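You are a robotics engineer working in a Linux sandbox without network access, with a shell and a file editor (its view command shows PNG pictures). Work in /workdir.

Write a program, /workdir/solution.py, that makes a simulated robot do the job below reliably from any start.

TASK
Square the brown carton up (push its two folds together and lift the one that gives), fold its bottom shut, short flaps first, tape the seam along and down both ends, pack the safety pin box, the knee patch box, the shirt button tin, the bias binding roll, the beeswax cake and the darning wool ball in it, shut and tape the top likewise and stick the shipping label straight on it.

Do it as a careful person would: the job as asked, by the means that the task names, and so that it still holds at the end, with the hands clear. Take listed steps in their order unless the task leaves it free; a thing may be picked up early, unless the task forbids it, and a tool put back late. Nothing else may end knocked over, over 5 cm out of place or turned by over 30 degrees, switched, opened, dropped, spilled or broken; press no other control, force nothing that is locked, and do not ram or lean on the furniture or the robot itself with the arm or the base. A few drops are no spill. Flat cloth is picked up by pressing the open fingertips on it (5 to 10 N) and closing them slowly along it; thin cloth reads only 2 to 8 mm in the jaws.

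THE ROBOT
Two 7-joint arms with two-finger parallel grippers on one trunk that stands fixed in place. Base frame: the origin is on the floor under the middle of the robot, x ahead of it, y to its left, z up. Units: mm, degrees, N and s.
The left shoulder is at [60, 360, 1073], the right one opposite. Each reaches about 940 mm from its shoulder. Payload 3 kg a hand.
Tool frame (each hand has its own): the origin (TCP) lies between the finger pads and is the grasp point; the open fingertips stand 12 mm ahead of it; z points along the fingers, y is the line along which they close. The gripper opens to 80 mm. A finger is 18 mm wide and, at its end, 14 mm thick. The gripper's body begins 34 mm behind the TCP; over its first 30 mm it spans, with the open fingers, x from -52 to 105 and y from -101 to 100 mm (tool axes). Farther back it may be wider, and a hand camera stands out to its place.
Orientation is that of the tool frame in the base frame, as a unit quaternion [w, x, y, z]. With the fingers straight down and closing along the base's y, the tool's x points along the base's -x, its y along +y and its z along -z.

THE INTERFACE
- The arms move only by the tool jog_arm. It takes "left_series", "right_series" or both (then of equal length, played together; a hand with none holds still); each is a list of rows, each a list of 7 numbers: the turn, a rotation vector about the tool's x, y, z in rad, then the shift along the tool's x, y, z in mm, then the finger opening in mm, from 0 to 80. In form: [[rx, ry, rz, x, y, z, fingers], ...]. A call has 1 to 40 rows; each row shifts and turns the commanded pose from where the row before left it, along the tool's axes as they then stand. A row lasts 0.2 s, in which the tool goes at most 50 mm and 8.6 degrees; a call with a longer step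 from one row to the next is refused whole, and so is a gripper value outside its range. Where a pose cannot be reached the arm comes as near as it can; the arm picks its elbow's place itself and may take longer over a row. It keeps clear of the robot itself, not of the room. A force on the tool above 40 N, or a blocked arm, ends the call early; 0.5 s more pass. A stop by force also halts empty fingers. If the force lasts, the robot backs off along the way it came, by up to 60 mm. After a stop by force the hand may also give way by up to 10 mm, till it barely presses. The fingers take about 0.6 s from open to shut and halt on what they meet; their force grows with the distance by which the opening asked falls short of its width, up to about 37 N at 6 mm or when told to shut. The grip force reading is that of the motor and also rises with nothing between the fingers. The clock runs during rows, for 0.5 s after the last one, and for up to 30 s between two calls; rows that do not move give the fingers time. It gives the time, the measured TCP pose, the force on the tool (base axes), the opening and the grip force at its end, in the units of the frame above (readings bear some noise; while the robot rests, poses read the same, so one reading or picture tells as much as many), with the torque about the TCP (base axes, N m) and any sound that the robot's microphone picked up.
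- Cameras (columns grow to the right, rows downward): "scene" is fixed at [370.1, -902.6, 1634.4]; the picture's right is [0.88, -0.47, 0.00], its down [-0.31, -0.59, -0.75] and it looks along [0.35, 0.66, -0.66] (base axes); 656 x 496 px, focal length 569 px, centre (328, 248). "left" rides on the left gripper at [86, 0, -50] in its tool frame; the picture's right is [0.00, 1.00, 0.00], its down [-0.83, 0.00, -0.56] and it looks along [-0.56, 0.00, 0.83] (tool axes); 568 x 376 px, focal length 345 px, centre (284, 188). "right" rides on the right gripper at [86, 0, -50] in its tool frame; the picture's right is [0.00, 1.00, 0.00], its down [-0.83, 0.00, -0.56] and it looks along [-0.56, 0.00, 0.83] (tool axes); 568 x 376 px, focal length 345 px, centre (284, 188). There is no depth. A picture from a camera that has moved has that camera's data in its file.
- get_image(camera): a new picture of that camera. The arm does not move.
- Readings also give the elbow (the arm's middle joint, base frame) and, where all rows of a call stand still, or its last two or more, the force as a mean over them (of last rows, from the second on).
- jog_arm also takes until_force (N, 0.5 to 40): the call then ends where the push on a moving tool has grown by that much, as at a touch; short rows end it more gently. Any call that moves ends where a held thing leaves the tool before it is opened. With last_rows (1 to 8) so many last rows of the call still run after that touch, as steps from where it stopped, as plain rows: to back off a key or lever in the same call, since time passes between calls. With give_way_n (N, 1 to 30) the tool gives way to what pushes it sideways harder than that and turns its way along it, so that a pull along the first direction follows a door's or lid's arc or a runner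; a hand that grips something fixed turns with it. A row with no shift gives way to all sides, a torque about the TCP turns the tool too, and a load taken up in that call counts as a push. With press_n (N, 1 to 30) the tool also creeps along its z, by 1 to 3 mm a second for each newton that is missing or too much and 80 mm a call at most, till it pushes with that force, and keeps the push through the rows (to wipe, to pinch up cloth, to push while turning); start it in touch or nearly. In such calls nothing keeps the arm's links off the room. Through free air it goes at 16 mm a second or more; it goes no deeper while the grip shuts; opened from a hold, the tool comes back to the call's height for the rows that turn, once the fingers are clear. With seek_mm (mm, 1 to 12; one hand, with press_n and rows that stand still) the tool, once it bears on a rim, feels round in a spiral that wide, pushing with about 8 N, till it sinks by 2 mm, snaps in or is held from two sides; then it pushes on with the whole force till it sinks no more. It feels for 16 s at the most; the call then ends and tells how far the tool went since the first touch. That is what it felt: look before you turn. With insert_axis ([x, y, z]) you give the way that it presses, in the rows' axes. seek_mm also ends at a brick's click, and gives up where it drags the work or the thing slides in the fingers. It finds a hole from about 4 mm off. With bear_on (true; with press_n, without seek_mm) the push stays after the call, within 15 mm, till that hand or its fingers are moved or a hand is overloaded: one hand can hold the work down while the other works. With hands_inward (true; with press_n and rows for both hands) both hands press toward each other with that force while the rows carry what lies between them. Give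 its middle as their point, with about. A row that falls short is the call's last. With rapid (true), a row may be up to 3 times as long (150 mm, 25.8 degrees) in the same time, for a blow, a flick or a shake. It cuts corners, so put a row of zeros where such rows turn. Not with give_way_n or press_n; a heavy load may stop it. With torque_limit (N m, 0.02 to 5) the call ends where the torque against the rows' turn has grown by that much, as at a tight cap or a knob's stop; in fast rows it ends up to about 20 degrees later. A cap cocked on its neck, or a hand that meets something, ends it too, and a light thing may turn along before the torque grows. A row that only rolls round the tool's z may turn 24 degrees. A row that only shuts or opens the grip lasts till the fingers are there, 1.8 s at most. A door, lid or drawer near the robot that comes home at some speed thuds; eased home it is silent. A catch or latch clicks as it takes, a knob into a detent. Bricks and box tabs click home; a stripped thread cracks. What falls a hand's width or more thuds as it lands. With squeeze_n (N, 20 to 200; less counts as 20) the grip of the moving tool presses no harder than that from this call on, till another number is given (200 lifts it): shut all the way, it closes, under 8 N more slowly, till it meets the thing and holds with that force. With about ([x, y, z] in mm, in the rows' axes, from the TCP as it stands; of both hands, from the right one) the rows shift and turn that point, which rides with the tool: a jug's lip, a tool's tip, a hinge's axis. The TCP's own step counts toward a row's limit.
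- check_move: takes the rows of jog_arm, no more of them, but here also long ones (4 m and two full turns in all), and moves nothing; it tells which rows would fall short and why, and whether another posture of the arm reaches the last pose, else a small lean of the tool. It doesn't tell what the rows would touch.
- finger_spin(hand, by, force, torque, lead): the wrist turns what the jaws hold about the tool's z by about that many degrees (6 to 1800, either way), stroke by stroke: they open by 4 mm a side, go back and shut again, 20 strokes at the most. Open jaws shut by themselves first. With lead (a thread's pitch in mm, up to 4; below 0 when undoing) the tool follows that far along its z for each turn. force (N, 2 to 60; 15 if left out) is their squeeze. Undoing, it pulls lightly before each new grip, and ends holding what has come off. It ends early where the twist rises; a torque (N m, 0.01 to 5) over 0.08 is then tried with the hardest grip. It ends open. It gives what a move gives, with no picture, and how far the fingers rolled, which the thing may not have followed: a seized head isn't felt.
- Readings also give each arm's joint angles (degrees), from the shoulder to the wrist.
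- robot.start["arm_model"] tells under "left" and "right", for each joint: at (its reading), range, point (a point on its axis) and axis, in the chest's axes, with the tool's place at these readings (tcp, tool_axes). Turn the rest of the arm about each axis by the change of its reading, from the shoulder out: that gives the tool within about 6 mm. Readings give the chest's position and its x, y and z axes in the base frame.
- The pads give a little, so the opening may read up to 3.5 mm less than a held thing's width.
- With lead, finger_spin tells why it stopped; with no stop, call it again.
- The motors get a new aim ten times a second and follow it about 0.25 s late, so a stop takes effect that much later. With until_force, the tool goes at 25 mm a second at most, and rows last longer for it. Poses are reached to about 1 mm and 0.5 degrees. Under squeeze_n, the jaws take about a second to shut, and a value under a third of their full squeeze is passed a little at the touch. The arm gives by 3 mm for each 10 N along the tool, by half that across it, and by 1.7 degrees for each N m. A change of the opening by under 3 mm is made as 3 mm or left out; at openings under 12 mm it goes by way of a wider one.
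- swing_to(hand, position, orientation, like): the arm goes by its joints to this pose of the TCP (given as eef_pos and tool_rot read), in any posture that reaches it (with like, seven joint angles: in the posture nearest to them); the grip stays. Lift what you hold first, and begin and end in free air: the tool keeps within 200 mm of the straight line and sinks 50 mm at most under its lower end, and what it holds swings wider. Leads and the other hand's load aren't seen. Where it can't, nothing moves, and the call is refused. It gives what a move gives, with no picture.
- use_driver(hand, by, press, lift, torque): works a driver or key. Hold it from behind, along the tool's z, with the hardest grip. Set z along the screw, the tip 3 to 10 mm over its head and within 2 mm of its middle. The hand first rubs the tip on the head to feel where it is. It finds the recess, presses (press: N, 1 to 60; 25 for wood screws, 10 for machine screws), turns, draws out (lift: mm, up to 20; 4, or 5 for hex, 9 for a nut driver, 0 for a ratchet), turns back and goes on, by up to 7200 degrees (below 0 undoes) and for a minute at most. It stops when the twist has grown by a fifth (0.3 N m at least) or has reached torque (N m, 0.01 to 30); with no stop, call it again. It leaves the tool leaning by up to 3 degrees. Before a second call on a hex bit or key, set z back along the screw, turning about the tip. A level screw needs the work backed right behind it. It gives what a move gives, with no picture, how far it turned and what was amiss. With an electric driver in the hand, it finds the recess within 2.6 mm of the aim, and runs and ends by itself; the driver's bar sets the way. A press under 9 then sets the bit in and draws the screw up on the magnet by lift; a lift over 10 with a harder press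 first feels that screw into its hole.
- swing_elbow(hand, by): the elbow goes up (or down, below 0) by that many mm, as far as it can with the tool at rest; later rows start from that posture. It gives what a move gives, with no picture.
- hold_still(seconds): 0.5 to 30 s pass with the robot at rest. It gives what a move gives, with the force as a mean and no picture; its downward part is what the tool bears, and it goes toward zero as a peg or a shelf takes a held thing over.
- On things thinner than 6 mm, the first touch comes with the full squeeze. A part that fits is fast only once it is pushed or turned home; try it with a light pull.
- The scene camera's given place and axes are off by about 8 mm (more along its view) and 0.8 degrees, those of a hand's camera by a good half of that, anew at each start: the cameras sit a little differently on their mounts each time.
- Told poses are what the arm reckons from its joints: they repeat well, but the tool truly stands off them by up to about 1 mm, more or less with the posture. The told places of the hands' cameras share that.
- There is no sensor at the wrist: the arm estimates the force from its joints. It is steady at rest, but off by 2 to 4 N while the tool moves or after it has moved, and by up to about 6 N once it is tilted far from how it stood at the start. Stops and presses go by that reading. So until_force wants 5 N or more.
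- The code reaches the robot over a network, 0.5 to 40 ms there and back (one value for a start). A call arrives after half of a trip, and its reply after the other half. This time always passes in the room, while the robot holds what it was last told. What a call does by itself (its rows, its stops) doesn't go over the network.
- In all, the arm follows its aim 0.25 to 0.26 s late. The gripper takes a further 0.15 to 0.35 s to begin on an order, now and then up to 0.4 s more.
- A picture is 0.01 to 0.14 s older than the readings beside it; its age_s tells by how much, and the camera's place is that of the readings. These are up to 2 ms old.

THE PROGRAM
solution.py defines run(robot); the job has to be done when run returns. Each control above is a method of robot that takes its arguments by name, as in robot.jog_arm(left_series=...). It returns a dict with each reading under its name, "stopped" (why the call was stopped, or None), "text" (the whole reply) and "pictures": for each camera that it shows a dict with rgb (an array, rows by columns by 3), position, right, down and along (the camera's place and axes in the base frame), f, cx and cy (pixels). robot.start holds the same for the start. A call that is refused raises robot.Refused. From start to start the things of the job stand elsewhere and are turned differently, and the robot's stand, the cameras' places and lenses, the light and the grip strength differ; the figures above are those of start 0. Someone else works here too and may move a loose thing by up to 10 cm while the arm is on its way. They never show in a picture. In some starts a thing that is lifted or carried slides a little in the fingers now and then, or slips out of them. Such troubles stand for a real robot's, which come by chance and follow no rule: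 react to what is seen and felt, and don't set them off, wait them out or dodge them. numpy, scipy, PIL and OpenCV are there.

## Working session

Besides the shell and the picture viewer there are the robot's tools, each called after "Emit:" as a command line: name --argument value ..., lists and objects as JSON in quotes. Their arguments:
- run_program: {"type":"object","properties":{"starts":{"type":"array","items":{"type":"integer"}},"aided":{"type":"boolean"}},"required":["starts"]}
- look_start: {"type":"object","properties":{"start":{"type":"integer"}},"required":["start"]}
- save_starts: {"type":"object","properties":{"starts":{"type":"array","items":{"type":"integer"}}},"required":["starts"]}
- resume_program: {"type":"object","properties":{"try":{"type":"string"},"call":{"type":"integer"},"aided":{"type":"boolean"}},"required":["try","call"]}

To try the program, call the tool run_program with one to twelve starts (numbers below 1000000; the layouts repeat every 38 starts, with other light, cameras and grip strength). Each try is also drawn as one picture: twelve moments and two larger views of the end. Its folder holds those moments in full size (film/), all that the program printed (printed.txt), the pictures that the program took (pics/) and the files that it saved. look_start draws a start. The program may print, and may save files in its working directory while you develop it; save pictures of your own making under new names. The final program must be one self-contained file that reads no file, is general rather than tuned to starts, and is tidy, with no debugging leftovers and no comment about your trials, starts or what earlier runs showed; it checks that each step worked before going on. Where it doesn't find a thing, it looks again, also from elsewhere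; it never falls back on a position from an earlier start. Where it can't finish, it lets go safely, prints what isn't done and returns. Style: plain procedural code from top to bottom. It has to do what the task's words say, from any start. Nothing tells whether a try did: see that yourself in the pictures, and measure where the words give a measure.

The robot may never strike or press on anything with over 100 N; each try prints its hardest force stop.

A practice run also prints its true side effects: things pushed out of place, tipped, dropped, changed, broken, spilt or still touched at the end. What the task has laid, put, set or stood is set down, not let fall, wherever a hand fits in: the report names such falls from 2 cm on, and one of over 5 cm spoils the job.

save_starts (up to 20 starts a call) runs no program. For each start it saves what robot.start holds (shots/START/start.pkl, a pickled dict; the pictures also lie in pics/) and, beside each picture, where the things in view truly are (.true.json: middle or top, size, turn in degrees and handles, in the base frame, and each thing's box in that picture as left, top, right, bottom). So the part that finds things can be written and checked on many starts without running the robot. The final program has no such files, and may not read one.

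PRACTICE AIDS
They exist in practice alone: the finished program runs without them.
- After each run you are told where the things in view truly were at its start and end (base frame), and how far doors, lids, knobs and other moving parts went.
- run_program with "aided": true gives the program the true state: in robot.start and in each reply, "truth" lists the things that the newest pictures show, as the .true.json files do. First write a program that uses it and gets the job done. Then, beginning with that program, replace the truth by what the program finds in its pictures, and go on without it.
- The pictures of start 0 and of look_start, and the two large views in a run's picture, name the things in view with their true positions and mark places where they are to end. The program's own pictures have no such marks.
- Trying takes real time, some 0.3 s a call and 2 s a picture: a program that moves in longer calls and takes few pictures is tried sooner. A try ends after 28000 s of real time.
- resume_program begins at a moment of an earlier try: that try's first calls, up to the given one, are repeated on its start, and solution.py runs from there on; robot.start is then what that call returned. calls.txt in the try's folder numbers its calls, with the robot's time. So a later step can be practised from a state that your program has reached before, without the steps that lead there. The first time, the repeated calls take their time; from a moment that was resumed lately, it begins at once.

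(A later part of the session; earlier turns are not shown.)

View /tmp/m.png

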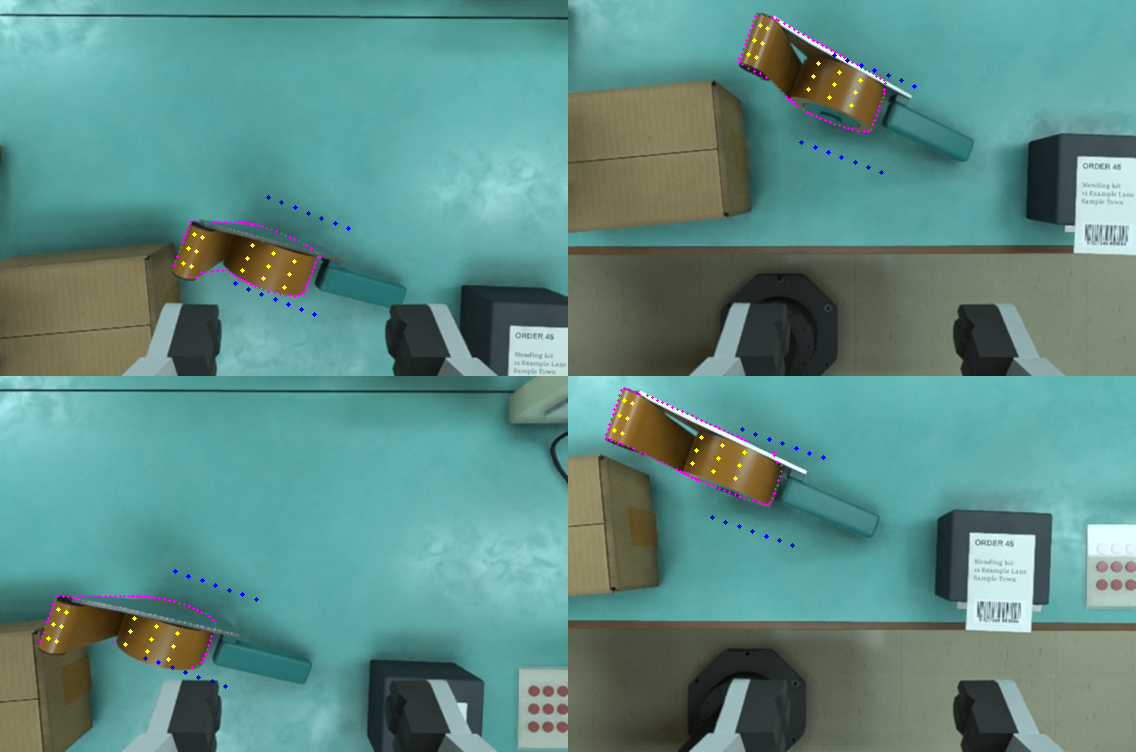

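```bash
cd /workdir && wc -l src/*.py && cat src/a_core.py
```

```text
  323 src/a_core.py
  242 src/b_vision.py
  144 src/c_find.py
  815 src/d_job.py
    3 src/dev_cfg.py
   55 src/dev_log.py
   30 src/dev_run.py
   19 src/dev_survey.py
 1631 total
"""Squares a flat carton up, shuts and tapes its bottom, packs it, shuts and tapes its top and labels it.

Units are mm, degrees and N. A pose is (position, rotation matrix) in the base frame, a waypoint is a pose
with an optional finger opening, and a place is (x, y, yaw) of a thing on the bench.
"""
import contextlib
import itertools
import math

import cv2
import numpy as np
from scipy import ndimage
from scipy.optimize import least_squares
from scipy.spatial.transform import Rotation

X, Y, Z = np.eye(3)
HANDS = ("left", "right")
SIDE = {"left": 1, "right": -1}
SHOULDER = {hand: np.array([60.0, 360 * SIDE[hand], 1073]) for hand in HANDS}

BENCH = 880.0
TRAY_FLOOR = BENCH + 5
LABEL_LEVEL = BENCH + 75
BOTTOM_HINGE, BOTTOM = BENCH + 163.5, BENCH + 168     # short flaps' creases and the shut face, bottom up
TOP_HINGE, TOP = BENCH + 91.5, BENCH + 95             # the same, upright

# Points and directions in the tool frame
TIP = np.array([0.0, 0.0, 12.0])
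TIP_EDGE = np.array([-9.0, 0.0, 12.0])                # the fingertips' edge away from the camera
ROLLER = np.array([-185.5, -31.5, 14.5])              # the held tape gun's roller
HAND_BODY = np.array([(x, y, z) for x, ys in ((-18, 101), (18, 101), (-52, 20), (105, 14)) for y in (-ys, 0, ys) for z in (-40, -170)])
CAMERA_AT = np.array([86.0, 0.0, -50.0])
CAMERA_ALONG = np.array([-0.563, 0.0, 0.8265])

ROUND = range(0, 360, 10)
ITEMS = {   # grips: the directions, in the item's axes, along which the fingers may lie, and its width between them
    "safety pin box": dict(height=22, stack=1, grips=[(0, 44), (90, 62), (180, 44), (270, 62)]),
    "knee patch box": dict(height=26, stack=-1, grips=[(0, 48), (90, 66), (180, 48), (270, 66)]),
    "shirt button tin": dict(height=24, stack=1, grips=[(yaw, 50) for yaw in ROUND]),
    "bias binding roll": dict(height=28, stack=-1, grips=[(yaw, 50) for yaw in ROUND]),
    "beeswax cake": dict(height=22, stack=-1, grips=[(yaw, 42) for yaw in range(30, 360, 60)]),
    "darning wool ball": dict(height=32, stack=1, grips=[(yaw, 52) for yaw in ROUND]),
}

CELL = 4                                              # the map of the bench that pictures are laid on
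MAP_X, MAP_Y = np.arange(300, 1040, CELL), np.arange(-800, 720, CELL)

state = {}


class Trouble(Exception):
    """A step did not work."""


class Miss(Trouble):
    """The fingers missed or met a thing; the step can be tried again."""


class Slip(Miss):
    """A thing slipped out of the fingers."""


def need(condition, otherwise, kind=Trouble):
    if not condition:
        raise kind(otherwise)


# ---------------------------------------------------------------- geometry

def sin(degrees):
    return math.sin(math.radians(degrees))


def cos(degrees):
    return math.cos(math.radians(degrees))


def vec(*numbers):
    return np.array(numbers, float)


def unit(v):
    return v / np.linalg.norm(v)


def heading(yaw):
    return vec(cos(yaw), sin(yaw), 0)


def yaw_of(v):
    return math.degrees(math.atan2(v[1], v[0]))


def wrap(angle, period=360):
    return (angle + period / 2) % period - period / 2


def turn(axis, degrees):
    return Rotation.from_rotvec(unit(axis) * math.radians(degrees)).as_matrix()


def spot(place, x, y, z):
    """The point at x, y in a place's own axes, at height z."""
    return vec(place[0], place[1], z) + heading(place[2]) * x + heading(place[2] + 90) * y


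def sides(place):
    """A place's x and y axes. A carton's x runs across it, away from the robot, and its y along it, to the left."""
    return heading(place[2]), heading(place[2] + 90)


def axes(z, x):
    """The tool's orientation with these z and x axes."""
    return np.column_stack([x, np.cross(z, x), z])


def lean(toward, degrees, camera=-1):
    """Fingers down and leaning toward a level direction, the camera on that side (1) or on the other (-1)."""
    return axes(toward * sin(degrees) - Z * cos(degrees), camera * (toward * cos(degrees) + Z * sin(degrees)))


def put(local, point, R, *opening):
    """The waypoint that puts a point of the tool frame at a point of the room."""
    return (point - R @ np.asarray(local, float), R, *opening)


def shifted(waypoint, by):
    return (waypoint[0] + by, *waypoint[1:])


def at_height(waypoint, z):
    return shifted(waypoint, Z * (z - waypoint[0][2]))


# ---------------------------------------------------------------- moving the arms

def begin(robot):
    state.clear()
    state.update(robot=robot, reading=robot.start, chest=np.array(robot.start["chest position"], float))
    state["model"] = {hand: {key: np.array(value, float) for key, value in robot.start["arm_model"][hand].items()}
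                      for hand in HANDS}
    state["aim"] = {hand: pose(hand) for hand in HANDS}
    state["opening"] = {hand: 80.0 for hand in HANDS}
    state["mount"] = {hand: np.zeros(6) for hand in HANDS}
    state.update(edge=0, flaps=np.zeros(4), sounds="", shear=0, taped=None, unpacked=list(ITEMS), level={1: BENCH + 3.5, -1: BENCH + 3.5})


def pose(hand):
    w, x, y, z = state["reading"][hand + "_tool_rot"]
    return np.array(state["reading"][hand + "_eef_pos"], float), Rotation.from_quat([x, y, z, w]).as_matrix()


def aim(hand):
    return state["aim"][hand]


def force(hand):
    return np.array(state["reading"][hand + "_ft_force"], float)


def gap(hand):
    return state["reading"][hand + "_finger_gap"]


def joints(hand):
    return np.array(state["reading"][hand + "_joint angles"], float)


def heard(sound):
    """Whether the microphone has picked this sound up since the last time of asking."""
    sounds, state["sounds"] = state["sounds"], ""
    return sound in sounds


def row_steps(ways, mm, deg, starts):
    """Cuts the hands' ways into rows of at most mm and deg, keeping the hands in step from waypoint to waypoint."""
    steps = {hand: [(*starts[hand][:2], state["opening"][hand])] for hand in ways}
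    for i in range(max(map(len, ways.values()))):
        legs, count = {}, 1
        for hand, way in ways.items():
            p, R, opening = steps[hand][-1]
            goal = way[min(i, len(way) - 1)]
            spin = Rotation.from_matrix(R.T @ goal[1]).as_rotvec()
            legs[hand] = p, R, goal[0] - p, spin, goal[2] if len(goal) > 2 else opening
            count = max(count, math.ceil(np.linalg.norm(goal[0] - p) / mm), math.ceil(np.degrees(np.linalg.norm(spin)) / deg))
        for hand, (p, R, shift, spin, opening) in legs.items():
            steps[hand] += [(p + shift * k / count, R @ Rotation.from_rotvec(spin * k / count).as_matrix(), opening)
                            for k in range(1, count + 1)]
    return steps


def took(reading):
    """Keeps the reading after a move. Returns False where until_force ended the move early."""
    state["reading"], stopped = reading, reading["stopped"]
    state["sounds"] += "".join(line for line in reading["text"].splitlines() if line.startswith("heard"))
    if stopped:
        state["aim"] = {hand: pose(hand) for hand in HANDS}
        need("left the tool" not in stopped, "a thing slipped out of the fingers", Slip)
        need("as was asked" in stopped, "a hand met something", Miss)
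    return not stopped


def move(left=None, right=None, mm=35.0, deg=7.0, **options):
    """Moves the hands through lists of waypoints. Returns False where until_force ended the move early."""
    steps = row_steps({hand: way for hand, way in zip(HANDS, (left, right)) if way}, mm, deg, state["aim"])
    for first in range(1, len(next(iter(steps.values()))), 40):
        series = {}
        for hand, way in steps.items():
            part = [aim(hand)] + way[first:first + 40]
            series[hand + "_series"] = [
                [float(v) for v in (*Rotation.from_matrix(a[1].T @ b[1]).as_rotvec(), *(a[1].T @ (b[0] - a[0])), b[2])]
                for a, b in zip(part, part[1:])]
            state["aim"][hand], state["opening"][hand] = part[-1][:2], part[-1][2]
        if not took(state["robot"].jog_arm(**series, **options)):
            return False
        for hand in steps:
            if hand + " hand out of reach" in state["reading"]["text"]:
                shortfall, state["aim"][hand] = np.linalg.norm(aim(hand)[0] - pose(hand)[0]), pose(hand)
                need(shortfall < 12, "a pose was out of reach", Miss)
    return True


def fingers(hand, opening, **options):
    move(**{hand: [(*aim(hand), opening)] * (4 if opening else 1)}, **options)


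def arm_shape(hand, angles, goal):
    """How far the tool is from a pose at these joint angles, how each joint changes that, and the elbow's inward swing."""
    model = state["model"][hand]
    turns = Rotation.from_rotvec(model["axis"] * np.radians(angles - model["at"])[:, None]).as_matrix()
    R, shift, points, spindles = np.eye(3), state["chest"], [], []
    for joint_turn, point, axis in zip(turns, model["point"], model["axis"]):
        points.append(R @ point + shift)
        spindles.append(R @ axis)
        R = R @ joint_turn
        shift = points[-1] - R @ point
    tcp, points, spindles = R @ model["tcp"] + shift, np.array(points), np.array(spindles)
    miss = np.r_[tcp - goal[0], 200 * Rotation.from_matrix(R @ model["tool_axes"].T @ goal[1].T).as_rotvec()]
    slope = np.radians(np.hstack([np.cross(spindles, tcp - points), 200 * spindles]).T)
    reach, upper_arm = unit(points[5] - points[1]), points[3] - points[1]
    up = unit(Z - reach * reach[2])
    return miss, slope, math.degrees(math.atan2(SIDE[hand] * upper_arm @ np.cross(reach, up), upper_arm @ up))


def postures(hand, goal, elbow):
    """Sets of joint angles that reach a pose with the elbow near that swing."""
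    low, high = state["model"][hand]["range"].T

    def misses(angles):
        miss, _, swung = arm_shape(hand, angles, goal)
        return np.r_[miss, wrap(swung - elbow) / 20, (angles - (low + high) / 2) / 500]

    bearing = yaw_of(goal[0] - 200 * goal[1][:, 2] - SHOULDER[hand]) * -SIDE[hand]
    found = []
    for twist, roll in itertools.product((-100, 0, 100), (-130, 40)):
        seed = np.clip(vec(bearing, 15, 0, 95, twist, 70, roll), low + 9, high - 9)
        fit = least_squares(misses, seed, bounds=(low + 8, high - 8), ftol=1e-4, max_nfev=40)
        mirrored = np.r_[wrap(fit.x[0] + 180), -fit.x[1], wrap(fit.x[2] + 180), fit.x[3:]]
        for angles in (fit.x, mirrored):
            if np.linalg.norm(fit.fun[:6]) < 2 and all(np.abs(angles - other).max() > 5 for other in found):
                found.append(angles)
    return found


def comfort(hand, angles, way, elbow):
    """How well a posture suits a way: joints that stay clear of their stops and keep up, an elbow that ends near its swing."""
    low, high = state["model"][hand]["range"].T
    room, lag, travel = 25, 0, np.abs(angles - joints(hand))[:3].max()
    for goal in row_steps({hand: way}, 25, 6, {hand: way[0]})[hand]:
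        for _ in range(2):
            miss, slope, swung = arm_shape(hand, angles, goal)
            angles = angles - slope.T @ np.linalg.solve(slope @ slope.T + 0.02 * np.eye(6), miss)
        room, lag = min(room, *(angles - low), *(high - angles)), max(lag, np.linalg.norm(miss))
    return min(room, 30 - 3 * lag) + 3 * min(room - 8, 0) - abs(wrap(swung - elbow)) / 4 - travel / 30


def swing_like(hand, goal, angles):
    """Takes a hand to a pose by its joints, in the posture nearest to these angles. Returns whether it could."""
    x, y, z, w = Rotation.from_matrix(goal[1]).as_quat()
    try:
        reading = state["robot"].swing_to(hand=hand, position=goal[0].tolist(), orientation=[w, x, y, z], like=list(angles))
    except state["robot"].Refused:
        return False
    state["aim"][hand] = goal[:2]
    return took(reading)


def swing_straight(hand, goal, then=(), elbow=0, allowed=lambda angles: True):
    """Swings a hand to a pose, in a posture that suits the way it then has to go. Returns whether it could."""
    choices = []
    for change in (0, 25, -25, 50, -50):
        choices += [(comfort(hand, angles, [goal, *then], elbow), list(angles))
                    for angles in filter(allowed, postures(hand, goal, elbow + change))]
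        if choices and max(choices)[0] > 12:
            break
    need(choices, "no posture reaches a pose")
    return any(swing_like(hand, goal, angles) for _, angles in sorted(choices, reverse=True)[:4])


def swing(hand, goal, *how):
    """Swings a hand through free air to a pose, if need be by way of a pose higher up."""
    if not swing_straight(hand, goal, *how):
        higher = at_height(((aim(hand)[0] + goal[0] + SHOULDER[hand] + X * 450) / 3, lean(X, 0)), 1230)
        need(swing_straight(hand, higher) and swing_straight(hand, goal, *how), "the arm found no way to a pose")


def park(hand):
    swing(hand, (vec(420, 430 * SIDE[hand], 1230), lean(X, 0)))


def back_off(hand):
    """Opens the fingers, draws them back and lifts the hand."""
    fingers(hand, min(max(gap(hand) + 12, 30), 80))
    p, R = aim(hand)
    if p[2] < 1150:
        back = p - R[:, 2] * 60
        move(**{hand: [(back, R), at_height((back - unit(back - SHOULDER[hand]) * 40, R), 1160)]}, mm=20)


def viewpoint(target, distance, R):
    """The pose with this orientation from which the hand's camera looks straight at a point."""
    return put(CAMERA_AT + CAMERA_ALONG * distance, target, R)
```

```bash
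cd /workdir && cat src/b_vision.py
```

```text
# ---------------------------------------------------------------- shapes, as lists of convex parts

def block(xs, ys, zs):
    return np.array([(x, y, z) for x in xs for y in ys for z in zs], float)


def prism(x, y, radii, zs, corners=24):
    return np.array([(x + r * sin(a), y + r * cos(a), z) for r, z in zip(radii, zs) for a in np.arange(corners) * 360 / corners])


def placed(parts, place):
    """Takes parts from a thing's own axes, with heights over the bench, into the room."""
    return [part @ turn(Z, place[2]).T + vec(place[0], place[1], BENCH) for part in parts]


def carton_parts(form, shear, flaps):
    """The carton's twelve panels. The flaps at the end that is worked on lean in by their angles: near, right, far, left."""
    side = vec(sin(shear), -cos(shear), 0) * 150.5
    corners = [vec(-75.25, 110, 0), vec(-75.25, -110, 0)]
    corners += [corner + side for corner in corners[::-1]]
    other_end = 0 if form in ("flat", "lying", "sleeve", "bottom up") else 90
    parts = []
    for i, angle in enumerate(flaps):
        a, b = corners[i], corners[(i + 1) % 4]
        run, half = unit(b - a), (46, 42)[i % 2]
        outside = np.cross(run, Z)
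        parts.append([end + Z * z + outside * t for end in (a, b) for z in (-half, half) for t in (0, 3.5)])
        for up, bend in ((Z, angle), (-Z, other_end)):
            length, face = up * cos(bend) - outside * sin(bend), outside * cos(bend) + up * sin(bend)
            parts.append([end + up * half + length * r + face * t for end in (a + run * 2.5, b - run * 2.5)
                          for r in (0, 75) for t in (0, 3.5)])
    parts = np.array(parts)
    if form in ("flat", "lying"):
        return parts[..., ::-1] * (-1, 1, 1) + (0, 75, 78.75)
    if form == "on its side":
        return parts[..., ::-1] * (-1, 1, 1) + (0, 0, 78.75)
    return parts + Z * (121 if other_end == 0 else 49.5)


def on_edge(parts):
    """The tape gun's parts when it stands on its roll and its handle's end, the roll's hub to the left."""
    return [(part - (36.6, 9.1, 29.5)) @ (turn(Y, -21.5) @ turn(X, -90)).T + Z * 54.8 for part in parts]


GUN_ROLL, GUN_ROLLER = prism(36.6, 9.1, (54.8, 54.8), (5, 54)), prism(140.2, -50, (13, 13), (5, 53), 12)
GUN_FRAME = np.vstack([block([127], [-44], (5, 54)), block([70], [52], (5, 54)), block([0], [-39], (0, 5)), block([135], [-49], (0, 5))])
GUN_HANDLE = block((-154, -94, -34), (-29, -7), (11, 47))
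HELD_LABEL = [block((-19, 57), (-38, 38), (95, 95.2)), np.vstack([block([-19], (-38, 38), [95]), block([-39], (-38, 38), [127])])]
THINGS = {   # colour, parts, and the angle after which the thing looks the same again
    "safety pin box": ("red", [block((-31, 31), (-22, 22), (5, 27))], 180),
    "knee patch box": ("green", [block((-33, 33), (-24, 24), (5, 31))], 180),
    "shirt button tin": ("blue", [prism(0, 0, (23.5, 25), (5, 29))], 1),
    "bias binding roll": ("pink", [prism(0, 0, (24, 24.5), (5, 33))], 1),
    "beeswax cake": ("yellow", [prism(0, 0, (24.5, 20.7), (5, 27), 6)], 60),
    "darning wool ball": ("grey", [prism(0, 0, (20, 26.5, 26.5, 20), (5, 15, 27, 37))], 1),
    "tray": ("brown", [block((-150, 150), (-100, 100), (0, 14))], 180),
    "tape gun": ("brown or black", [GUN_ROLL, GUN_ROLLER, GUN_FRAME], 360),
    "standing tape gun": ("brown or black", on_edge([GUN_ROLL, GUN_ROLLER, GUN_FRAME]), 360),
    "label": ("white", [block((-57, 57), (-38, 38), (75, 75.2))], 180),
    "flat carton": ("brown", [block((-121, 121), (-185, 185), (0, 10))], 180),
}
MARKS = {    # points at which a thing shows a colour of its own; the gun's hub is of the bench's colour
    "tape gun": [("brown", prism(36.6, 9.1, [46], [54])), ("bench", prism(36.6, 9.1, [26], [54])),
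                 ("dim", prism(140.2, -50, [6], [53]))],
    "standing tape gun": [("brown", block((-25, 0, 25), (-15, 0, 15), [105])), ("brown", block((71, 79), (-15, 0, 15), [155])),
                          *[("bench", block(range(-90, 31, 20), [y], [0])) for y in (-65, 65)]],
}


# ---------------------------------------------------------------- seeing

def photo(hand):
    """A picture from a hand's camera, with a mask for each colour that matters."""
    view = {key: np.asarray(value) for key, value in state["robot"].get_image(camera=hand)["pictures"][hand].items()}
    return coloured({**view, "hand": hand}, gap(hand))


def coloured(view, opening):
    smooth = cv2.GaussianBlur(view["rgb"].astype(np.float32) / 255, (0, 0), 0.7)
    hue, strength, light = cv2.split(cv2.cvtColor(smooth, cv2.COLOR_RGB2HSV))
    hue = (hue + 60) % 360 - 60
    rows, columns = np.indices(hue.shape)
    clear = (rows < 268) | (np.abs(columns - view["cx"]) < opening * 1.7 - 40)

    def tint(low, high, least):
        return (hue > low) & (hue < high) & (strength > least)

    def solid(mask):
        return ndimage.binary_fill_holes(cv2.morphologyEx(mask.astype(np.uint8), cv2.MORPH_CLOSE, np.ones((5, 5))))

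    bench = tint(135, 205, 0.09) & clear
    bench_hue, bench_light = (np.median(hue[bench]), np.median(light[bench])) if bench.sum() > 2000 else (170, 0.6)
    light /= bench_light
    brown, dark, white = tint(0, 75, 0.12), (light < 0.45) & clear, solid((strength < 0.15) & (light > 0.95))
    feeder = ndimage.binary_erosion((light < 0.72) & (strength < 0.28) & clear, iterations=3)
    masks = {"bench": bench, "brown": brown, "dark": dark, "dim": light < 0.68, "brown or black": brown | dark,
             "red": solid(tint(-8, 14, 0.28)), "pink": solid(tint(-55, 10, 0.13) & (strength < 0.55)),
             "green": solid(ndimage.binary_opening(tint(75, bench_hue - 25, 0.13), np.ones((3, 3)))), "blue": solid(tint(205, 250, 0.3)),
             "yellow": solid(tint(33, 62, 0.64 - (hue - 35) / 60)), "grey": (strength < 0.22) & (light < 1.1), "pale": white,
             "white": ndimage.binary_propagation(white & ndimage.binary_dilation(feeder, iterations=8), mask=white)}
    return {**view, "clear": clear, "masks": {name: mask & clear for name, mask in masks.items()}}


def project(view, points, mount=None):
    """Pixels of points in the room. mount is how far the camera is shifted (mm) and turned (degrees) on its hand."""
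    mount = state["mount"][view["hand"]] if mount is None else mount
    seen = (points - view["position"]) @ np.column_stack([view["right"], view["down"], view["along"]]) - mount[:3]
    seen = seen - np.cross(np.radians(mount[3:]), seen)
    return seen[..., :2] / np.maximum(seen[..., 2:], 20) * view["f"] + (view["cx"] - 0.5, view["cy"] - 0.5)


def read(mask, pixels):
    return ndimage.map_coordinates(mask.astype(np.float32), [pixels[..., 1], pixels[..., 0]], order=1)


def shows(views, colour, points):
    """The share of the points in view that have a colour."""
    pixels = [project(view, points) for view in views]
    seen = sum(read(view["clear"], at).sum() for view, at in zip(views, pixels))
    return sum(read(view["masks"][colour], at).sum() for view, at in zip(views, pixels)) / max(seen, 1)


def top_view(views, colour, height):
    """A map of the bench at a height: 1 where the pictures show the colour, -1 where they show another, else 0."""
    cells = np.dstack([*np.meshgrid(MAP_X, MAP_Y, indexing="ij"), np.full((len(MAP_X), len(MAP_Y)), BENCH + height)])
    pixels = [project(view, cells) for view in views]
    seen = sum(read(view["clear"], at) for view, at in zip(views, pixels))
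    shown = sum(read(view["masks"][colour], at) for view, at in zip(views, pixels))
    return ((2 * shown - seen) / np.maximum(seen, 1)).astype(np.float32)


def patterns(name, yaw):
    """Weights on the map for a thing at a yaw: for its footprint's rim against the surroundings, and for each of its marks."""
    parts = THINGS[name][1]
    half = int(np.linalg.norm(np.vstack(parts)[:, :2], axis=1).max() / CELL) + 8
    inside = np.zeros((2 * half + 1,) * 2, np.uint8)
    for part in placed(parts, (0, 0, yaw)):
        cv2.fillConvexPoly(inside, cv2.convexHull(np.round(part[:, 1::-1] / CELL + half).astype(np.int32)), 1)
    rim = inside - cv2.erode(inside, np.ones((7, 7)))
    around = cv2.dilate(inside, np.ones((7, 7))) - inside
    marks = [np.histogram2d(*points[:, :2].T / CELL, len(inside), [(-half - 0.5, half + 0.5)] * 2)[0] / len(points)
             for points in placed([points for _, points in MARKS.get(name, [])], (0, 0, yaw))]
    return [rim / rim.sum() - around / around.sum(), *marks]


def likely_places(name, views, near, within):
    """Three places near a point at which a thing's footprint fits its colour, with none of that colour round it."""
    colour, parts, period = THINGS[name]
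    charts = [top_view(views, colour, parts[0][:, 2].max() - 4)]
    charts += [top_view(views, mark, points[0, 2]) for mark, points in MARKS.get(name, [])]
    charts[0][MAP_X < state["edge"] - 10] = -1
    yaws = np.arange(0, period, 6)
    fits = [sum(cv2.filter2D(chart, -1, pattern.astype(np.float32), borderType=cv2.BORDER_CONSTANT)
                for chart, pattern in zip(charts, patterns(name, yaw))) for yaw in yaws]
    best, places = np.max(fits, axis=0), []
    best[np.hypot(MAP_X[:, None] - near[0], MAP_Y - near[1]) > within] = -9
    for _ in range(3):
        i, j = np.unravel_index(best.argmax(), best.shape)
        places.append(vec(MAP_X[i], MAP_Y[j], yaws[np.argmax([fit[i, j] for fit in fits])]))
        best[np.hypot(MAP_X[:, None] - MAP_X[i], MAP_Y - MAP_Y[j]) < 35] = -9
    return places


def silhouette(view, parts):
    """Points on the outline that the parts make in a picture, as weights of their corners, and the outward normals."""
    pixels = [project(view, part) for part in parts]
    cover = np.zeros(view["clear"].shape, np.uint8)
    first, edges = 0, []
    for corners in pixels:
        hull = cv2.convexHull(corners.astype(np.float32), returnPoints=False).ravel()
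        cv2.fillConvexPoly(cover, np.round(corners[hull] * 16).astype(np.int32), 1, shift=4)
        for a, b in zip(hull, np.roll(hull, -1)):
            step = corners[b] - corners[a]
            count = min(100, round(np.linalg.norm(step) / 5))
            edges += [(first + a, first + b, (k + 0.5) / count, *unit(vec(step[1], -step[0]))) for k in range(count)]
        first += len(corners)
    edges = np.array(edges).reshape(-1, 5)
    weights = np.zeros((len(edges), first))
    for end, share in ((0, 1 - edges[:, 2]), (1, edges[:, 2])):
        weights[np.arange(len(edges)), edges[:, end].astype(int)] = share
    points, normals = project(view, weights @ np.vstack(parts)), edges[:, 3:]
    keep = (read(cover, points + 2.5 * normals) < 0.1) & (read(view["clear"], points) > 0.9)
    return weights[keep], normals[keep], points[keep]


def edge_offsets(view, colour, points, normals, reach):
    """How far along each normal the picture passes from the colour to its background; NaN where it does not."""
    steps = np.arange(-reach - 2, reach + 2.1, 0.5)
    pixels = points[:, None] + normals[:, None] * steps[:, None]
    inside = read(view["masks"][colour], pixels)
    outside = read(view["masks"]["bench"] if "brown" in colour else view["clear"] & ~view["masks"][colour], pixels)
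    border = (outside[:, 4:-5] < 0.5) & (outside[:, 5:-4] >= 0.5) & (inside[:, :-9] > 0.5) & (outside[:, 9:] > 0.5)
    offsets = np.where(border, steps[4:-5] + 0.25, 1e3)
    nearest = offsets[np.arange(len(points)), np.abs(offsets).argmin(axis=1)]
    return np.where(nearest < 1e3, nearest, np.nan)


def fit_shape(shape, colour, guess, spread, views, calibrate=False):
    """Adjusts a shape's numbers till its outline lies on the pictures' edges. Returns them and the share that then does.

    With calibrate, the cameras' mounts are adjusted along with them."""
    count = len(guess)
    start = np.r_[guess, 0, np.zeros(12 * calibrate)]
    spread = np.r_[spread, 0.5, np.tile([3, 3, 3, 0.35, 0.35, 0.35], 2 * calibrate)]
    x = start
    for reach in (30, 20, 12, 6, 3, 3):
        parts, targets, total, close = shape(x[:count]), [], 0, 0
        for view in views:
            weights, normals, points = silhouette(view, parts)
            offsets = edge_offsets(view, colour, points, normals, reach)
            found = np.isfinite(offsets)
            targets.append((view, weights[found], normals[found], points[found] + normals[found] * offsets[found, None]))
            near = np.abs(offsets - x[count]) < 2
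            plain = sum(read(view["masks"]["bench"], points + normals * off) for off in (-4, 4)) > 0.5
            total, close = total + np.sum(near | plain | ("brown" not in colour)), close + near.sum()

        def misses(numbers):
            corners = np.vstack(shape(numbers[:count]))
            mounts = dict(zip(HANDS, numbers[count + 1:].reshape(-1, 6)))
            return np.concatenate([np.sum((project(view, weights @ corners, mounts.get(view["hand"])) - target) * normals, axis=1)
                                   + numbers[count] for view, weights, normals, target in targets])

        for _ in range(3):
            miss = misses(x)
            slope = np.column_stack([(misses(x + step) - miss) * 100 for step in np.diag(spread) / 100])
            trust = 0.25 / (1 + (miss / (reach / 3)) ** 2)
            x = x - spread * np.linalg.solve(slope.T * trust @ slope + np.eye(len(x)), slope.T @ (trust * miss) + (x - start) / spread)
        if calibrate:
            state["mount"] = dict(zip(HANDS, x[count + 1:].reshape(2, 6)))
    return x[:count], close / max(total, 20)


def find_in(name, views, near, within):
    """A thing's place near a point as these pictures show it, or None."""
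    colour, parts, period = THINGS[name]
    fits = [fit_shape(lambda x: placed(parts, x), colour, guess, (10, 10, 8 if period > 1 else 0.01), views)
            for guess in likely_places(name, views, near, within)]
    good = [(share - rank / 8, *place) for rank, (place, share) in enumerate(fits) if share > 0.55
            and all(shows(views, mark, *placed([points], place)) > 0.7 for mark, points in MARKS.get(name, []))]
    return vec(*max(good)[1:3], wrap(max(good)[3], period)) if good else None
```

```bash
cd /workdir && cat src/c_find.py
```

```text
# ---------------------------------------------------------------- finding things

def look_down(hand, x, y):
    swing(hand, viewpoint(vec(np.clip(x, 520, 780), y, BENCH), 480, lean(X, 34, 1)))
    return photo(hand)


def search(name, hand, near, within):
    """Looks for a thing from several places above the bench."""
    for dx, dy in ((0, 0), (-120, 0), (120, 0), (0, 150), (0, -150)):
        place = find_in(name, [look_down(hand, near[0] + dx, near[1] + dy)], near, within)
        if place is not None:
            return place
    raise Trouble(f"the {name} was not found")


def has_moved(name, hand):
    """Finds a thing again, from where the hand is or else from above. Returns whether the hand has to aim anew."""
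    before, over, angles = state[name], aim(hand), joints(hand)
    place, in_place = find_in(name, [photo(hand)], before, 125), True
    if place is None:
        place = search(name, hand, before, 200)
        in_place = swing_like(hand, over, angles)
    state[name] = vec(*place[:2], before[2] + wrap(place[2] - before[2], THINGS[name][2]))
    return not in_place or np.abs(state[name] - before).max() > 15


def still_there(name, hand):
    """Whether an item, of which the hand's camera may see only a part, is where it was last found."""
    colour, parts, _ = THINGS[name]
    views = [photo(hand)]
    place, _ = fit_shape(lambda x: placed(parts, x), colour, state[name], (10, 10, 2), views)
    core = block(range(-15, 16, 3), range(-15, 16, 3), (10, 15, 20))
    return shows(views, colour, *placed([core], state[name])) > 0.2 and np.linalg.norm(place[:2] - state[name][:2]) < 12


def bench_edge(views):
    """How far ahead the bench begins."""
    chart = top_view(views, "bench", 0)
    share = (chart > 0).sum(axis=1) / np.maximum((chart != 0).sum(axis=1), 60)
    return MAP_X[np.convolve(share, np.repeat((1, -1), 10), "same")[MAP_X < 660].argmax()]


def slots_first(flat, views):
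    """The flat carton's place, turned so that the slots in its upper layer lie left of its middle."""
    def darkness(y):
        lines = [placed([block((*range(-110, -54, 5), *range(55, 111, 5)), [y + off], [11])], flat)[0] for off in range(-8, 9)]
        return max(sum(read(view["masks"]["dark"], project(view, line)).sum() for view in views) for line in lines)

    return vec(*flat[:2], wrap(flat[2] + (0 if darkness(35) > darkness(-35) else 180)))


def find_flat(near):
    """Looks for the flat carton from above."""
    for dy in (0, -120, 120):
        views = [look_down("right", near[0] + dx, near[1] + dy) for dx in (90, -70)]
        flat = find_in("flat carton", views, near, 250)
        if flat is not None:
            flat, *_, share = fit_carton(slots_first(flat, views), "flat", views)
            if share > 0.8:
                return flat
    raise Trouble("the flat carton was not found")


def calibrate(guess):
    """Looks at the flat carton from six sides to learn how each camera sits on its hand. Returns its place, or None."""
    views = []
    for hand in HANDS:
        state["mount"][hand] = np.zeros(6)
        for R in (lean(X, 34, 1), lean(-Y * SIDE[hand], 10), lean(X, 0)):
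            swing(hand, viewpoint(spot(guess, 0, 0, BENCH), 420, R))
            views.append(photo(hand))
        park(hand)
    flat, *_, share = fit_carton(slots_first(fit_carton(guess, "flat", views)[0], views), "flat", views, calibrate=True)
    return flat if share > 0.78 else None


def survey():
    """Finds everything on the bench. Returns the flat carton's place."""
    views = []
    for hand, ys in (("left", [290]), ("right", [-420, -70])):
        views += [look_down(hand, x, y) for y in ys for x in (760, 560)]
        park(hand)
    state["edge"] = bench_edge(views)

    def locate(name, hand, near, within):
        state[name] = find_in(name, views, near, within)
        if state[name] is None:
            state[name] = search(name, hand, near, within)
            park(hand)
        return state[name]

    for guess in likely_places("flat carton", views, (640, -60), 280):
        flat = calibrate(guess)
        if flat is not None:
            break
    need(flat is not None, "the flat carton was not found")
    locate("tape gun", "right", (660, -370), 300)
    locate("label", "right", (600, -530), 300)
    tray = locate("tray", "left", (700, 280), 350)
    for name in ITEMS:
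        locate(name, "left", tray, 170)
    return flat


def fit_carton(place, form, views, calibrate=False):
    """The carton's place, its walls' angle, its flaps' angles, and the share of its outline that fits the pictures."""
    shear, give = {"flat": (2, 0.5), "lying": (32, 12), "sleeve": (32, 12)}.get(form, (90, 2))
    flaps, flap_give = {"open": (state["flaps"], 15), "bottom up": (88, 4), "shut": (88, 4)}.get(form, (0, 3))
    x, share = fit_shape(lambda x: placed(carton_parts(form, x[3], x[4:]), x), "brown", np.r_[place, shear, np.zeros(4) + flaps],
                         (12, 12, 6, give, *[flap_give] * 4), views, calibrate)
    return x[:3], x[3], x[4:], share


def find_carton(form, views):
    """Finds the carton near its last place and keeps what was seen. Returns whether it has this form."""
    fit = fit_carton(state["box"], form, views)
    if fit[3] < 0.8:
        others = [fit_carton(state["box"] + (dx, dy, 0), form, views) for dx in range(-90, 91, 45) for dy in range(-90, 91, 45)]
        fit = fit_carton(max(others, key=lambda other: other[3])[0], form, views)
    if fit[3] > 0.6:
        state["box"], state["shear"] = fit[:2]
        state["flaps"] = fit[2] if form == "open" else state["flaps"]
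    return fit[3] > 0.6


def views_of_carton(hands, height, back=0):
    """Pictures of the carton from two sides: from both hands, or from the right one while the left one holds it."""
    middle = spot(state["box"], 0, 0, BENCH + height)
    lookouts = [("right", 95), ("right", 50)] if len(hands) == 1 else [("left", -50), ("right", 50)]
    views = []
    for hand, yaw in sorted(lookouts, key=lambda lookout: SIDE[lookout[0]] * aim(lookout[0])[0][1]):
        swing(hand, viewpoint(middle - Y * 60 * (state["shear"] < 60), 430 + back, lean(heading(yaw), 10)))
        views += [photo(hand)] if len(hands) == 1 else []
    return views or [photo(hand) for hand in hands]


def look_at_carton(form, hands=HANDS):
    """Checks that the carton has this form, if need be with a second look from farther off. Returns its place."""
    height = 100 if form in ("sleeve", "bottom up") else 50
    need(any(find_carton(form, views_of_carton(hands, height, back)) for back in (0, 70)), f"the carton was not found {form}")
    return state["box"]
```

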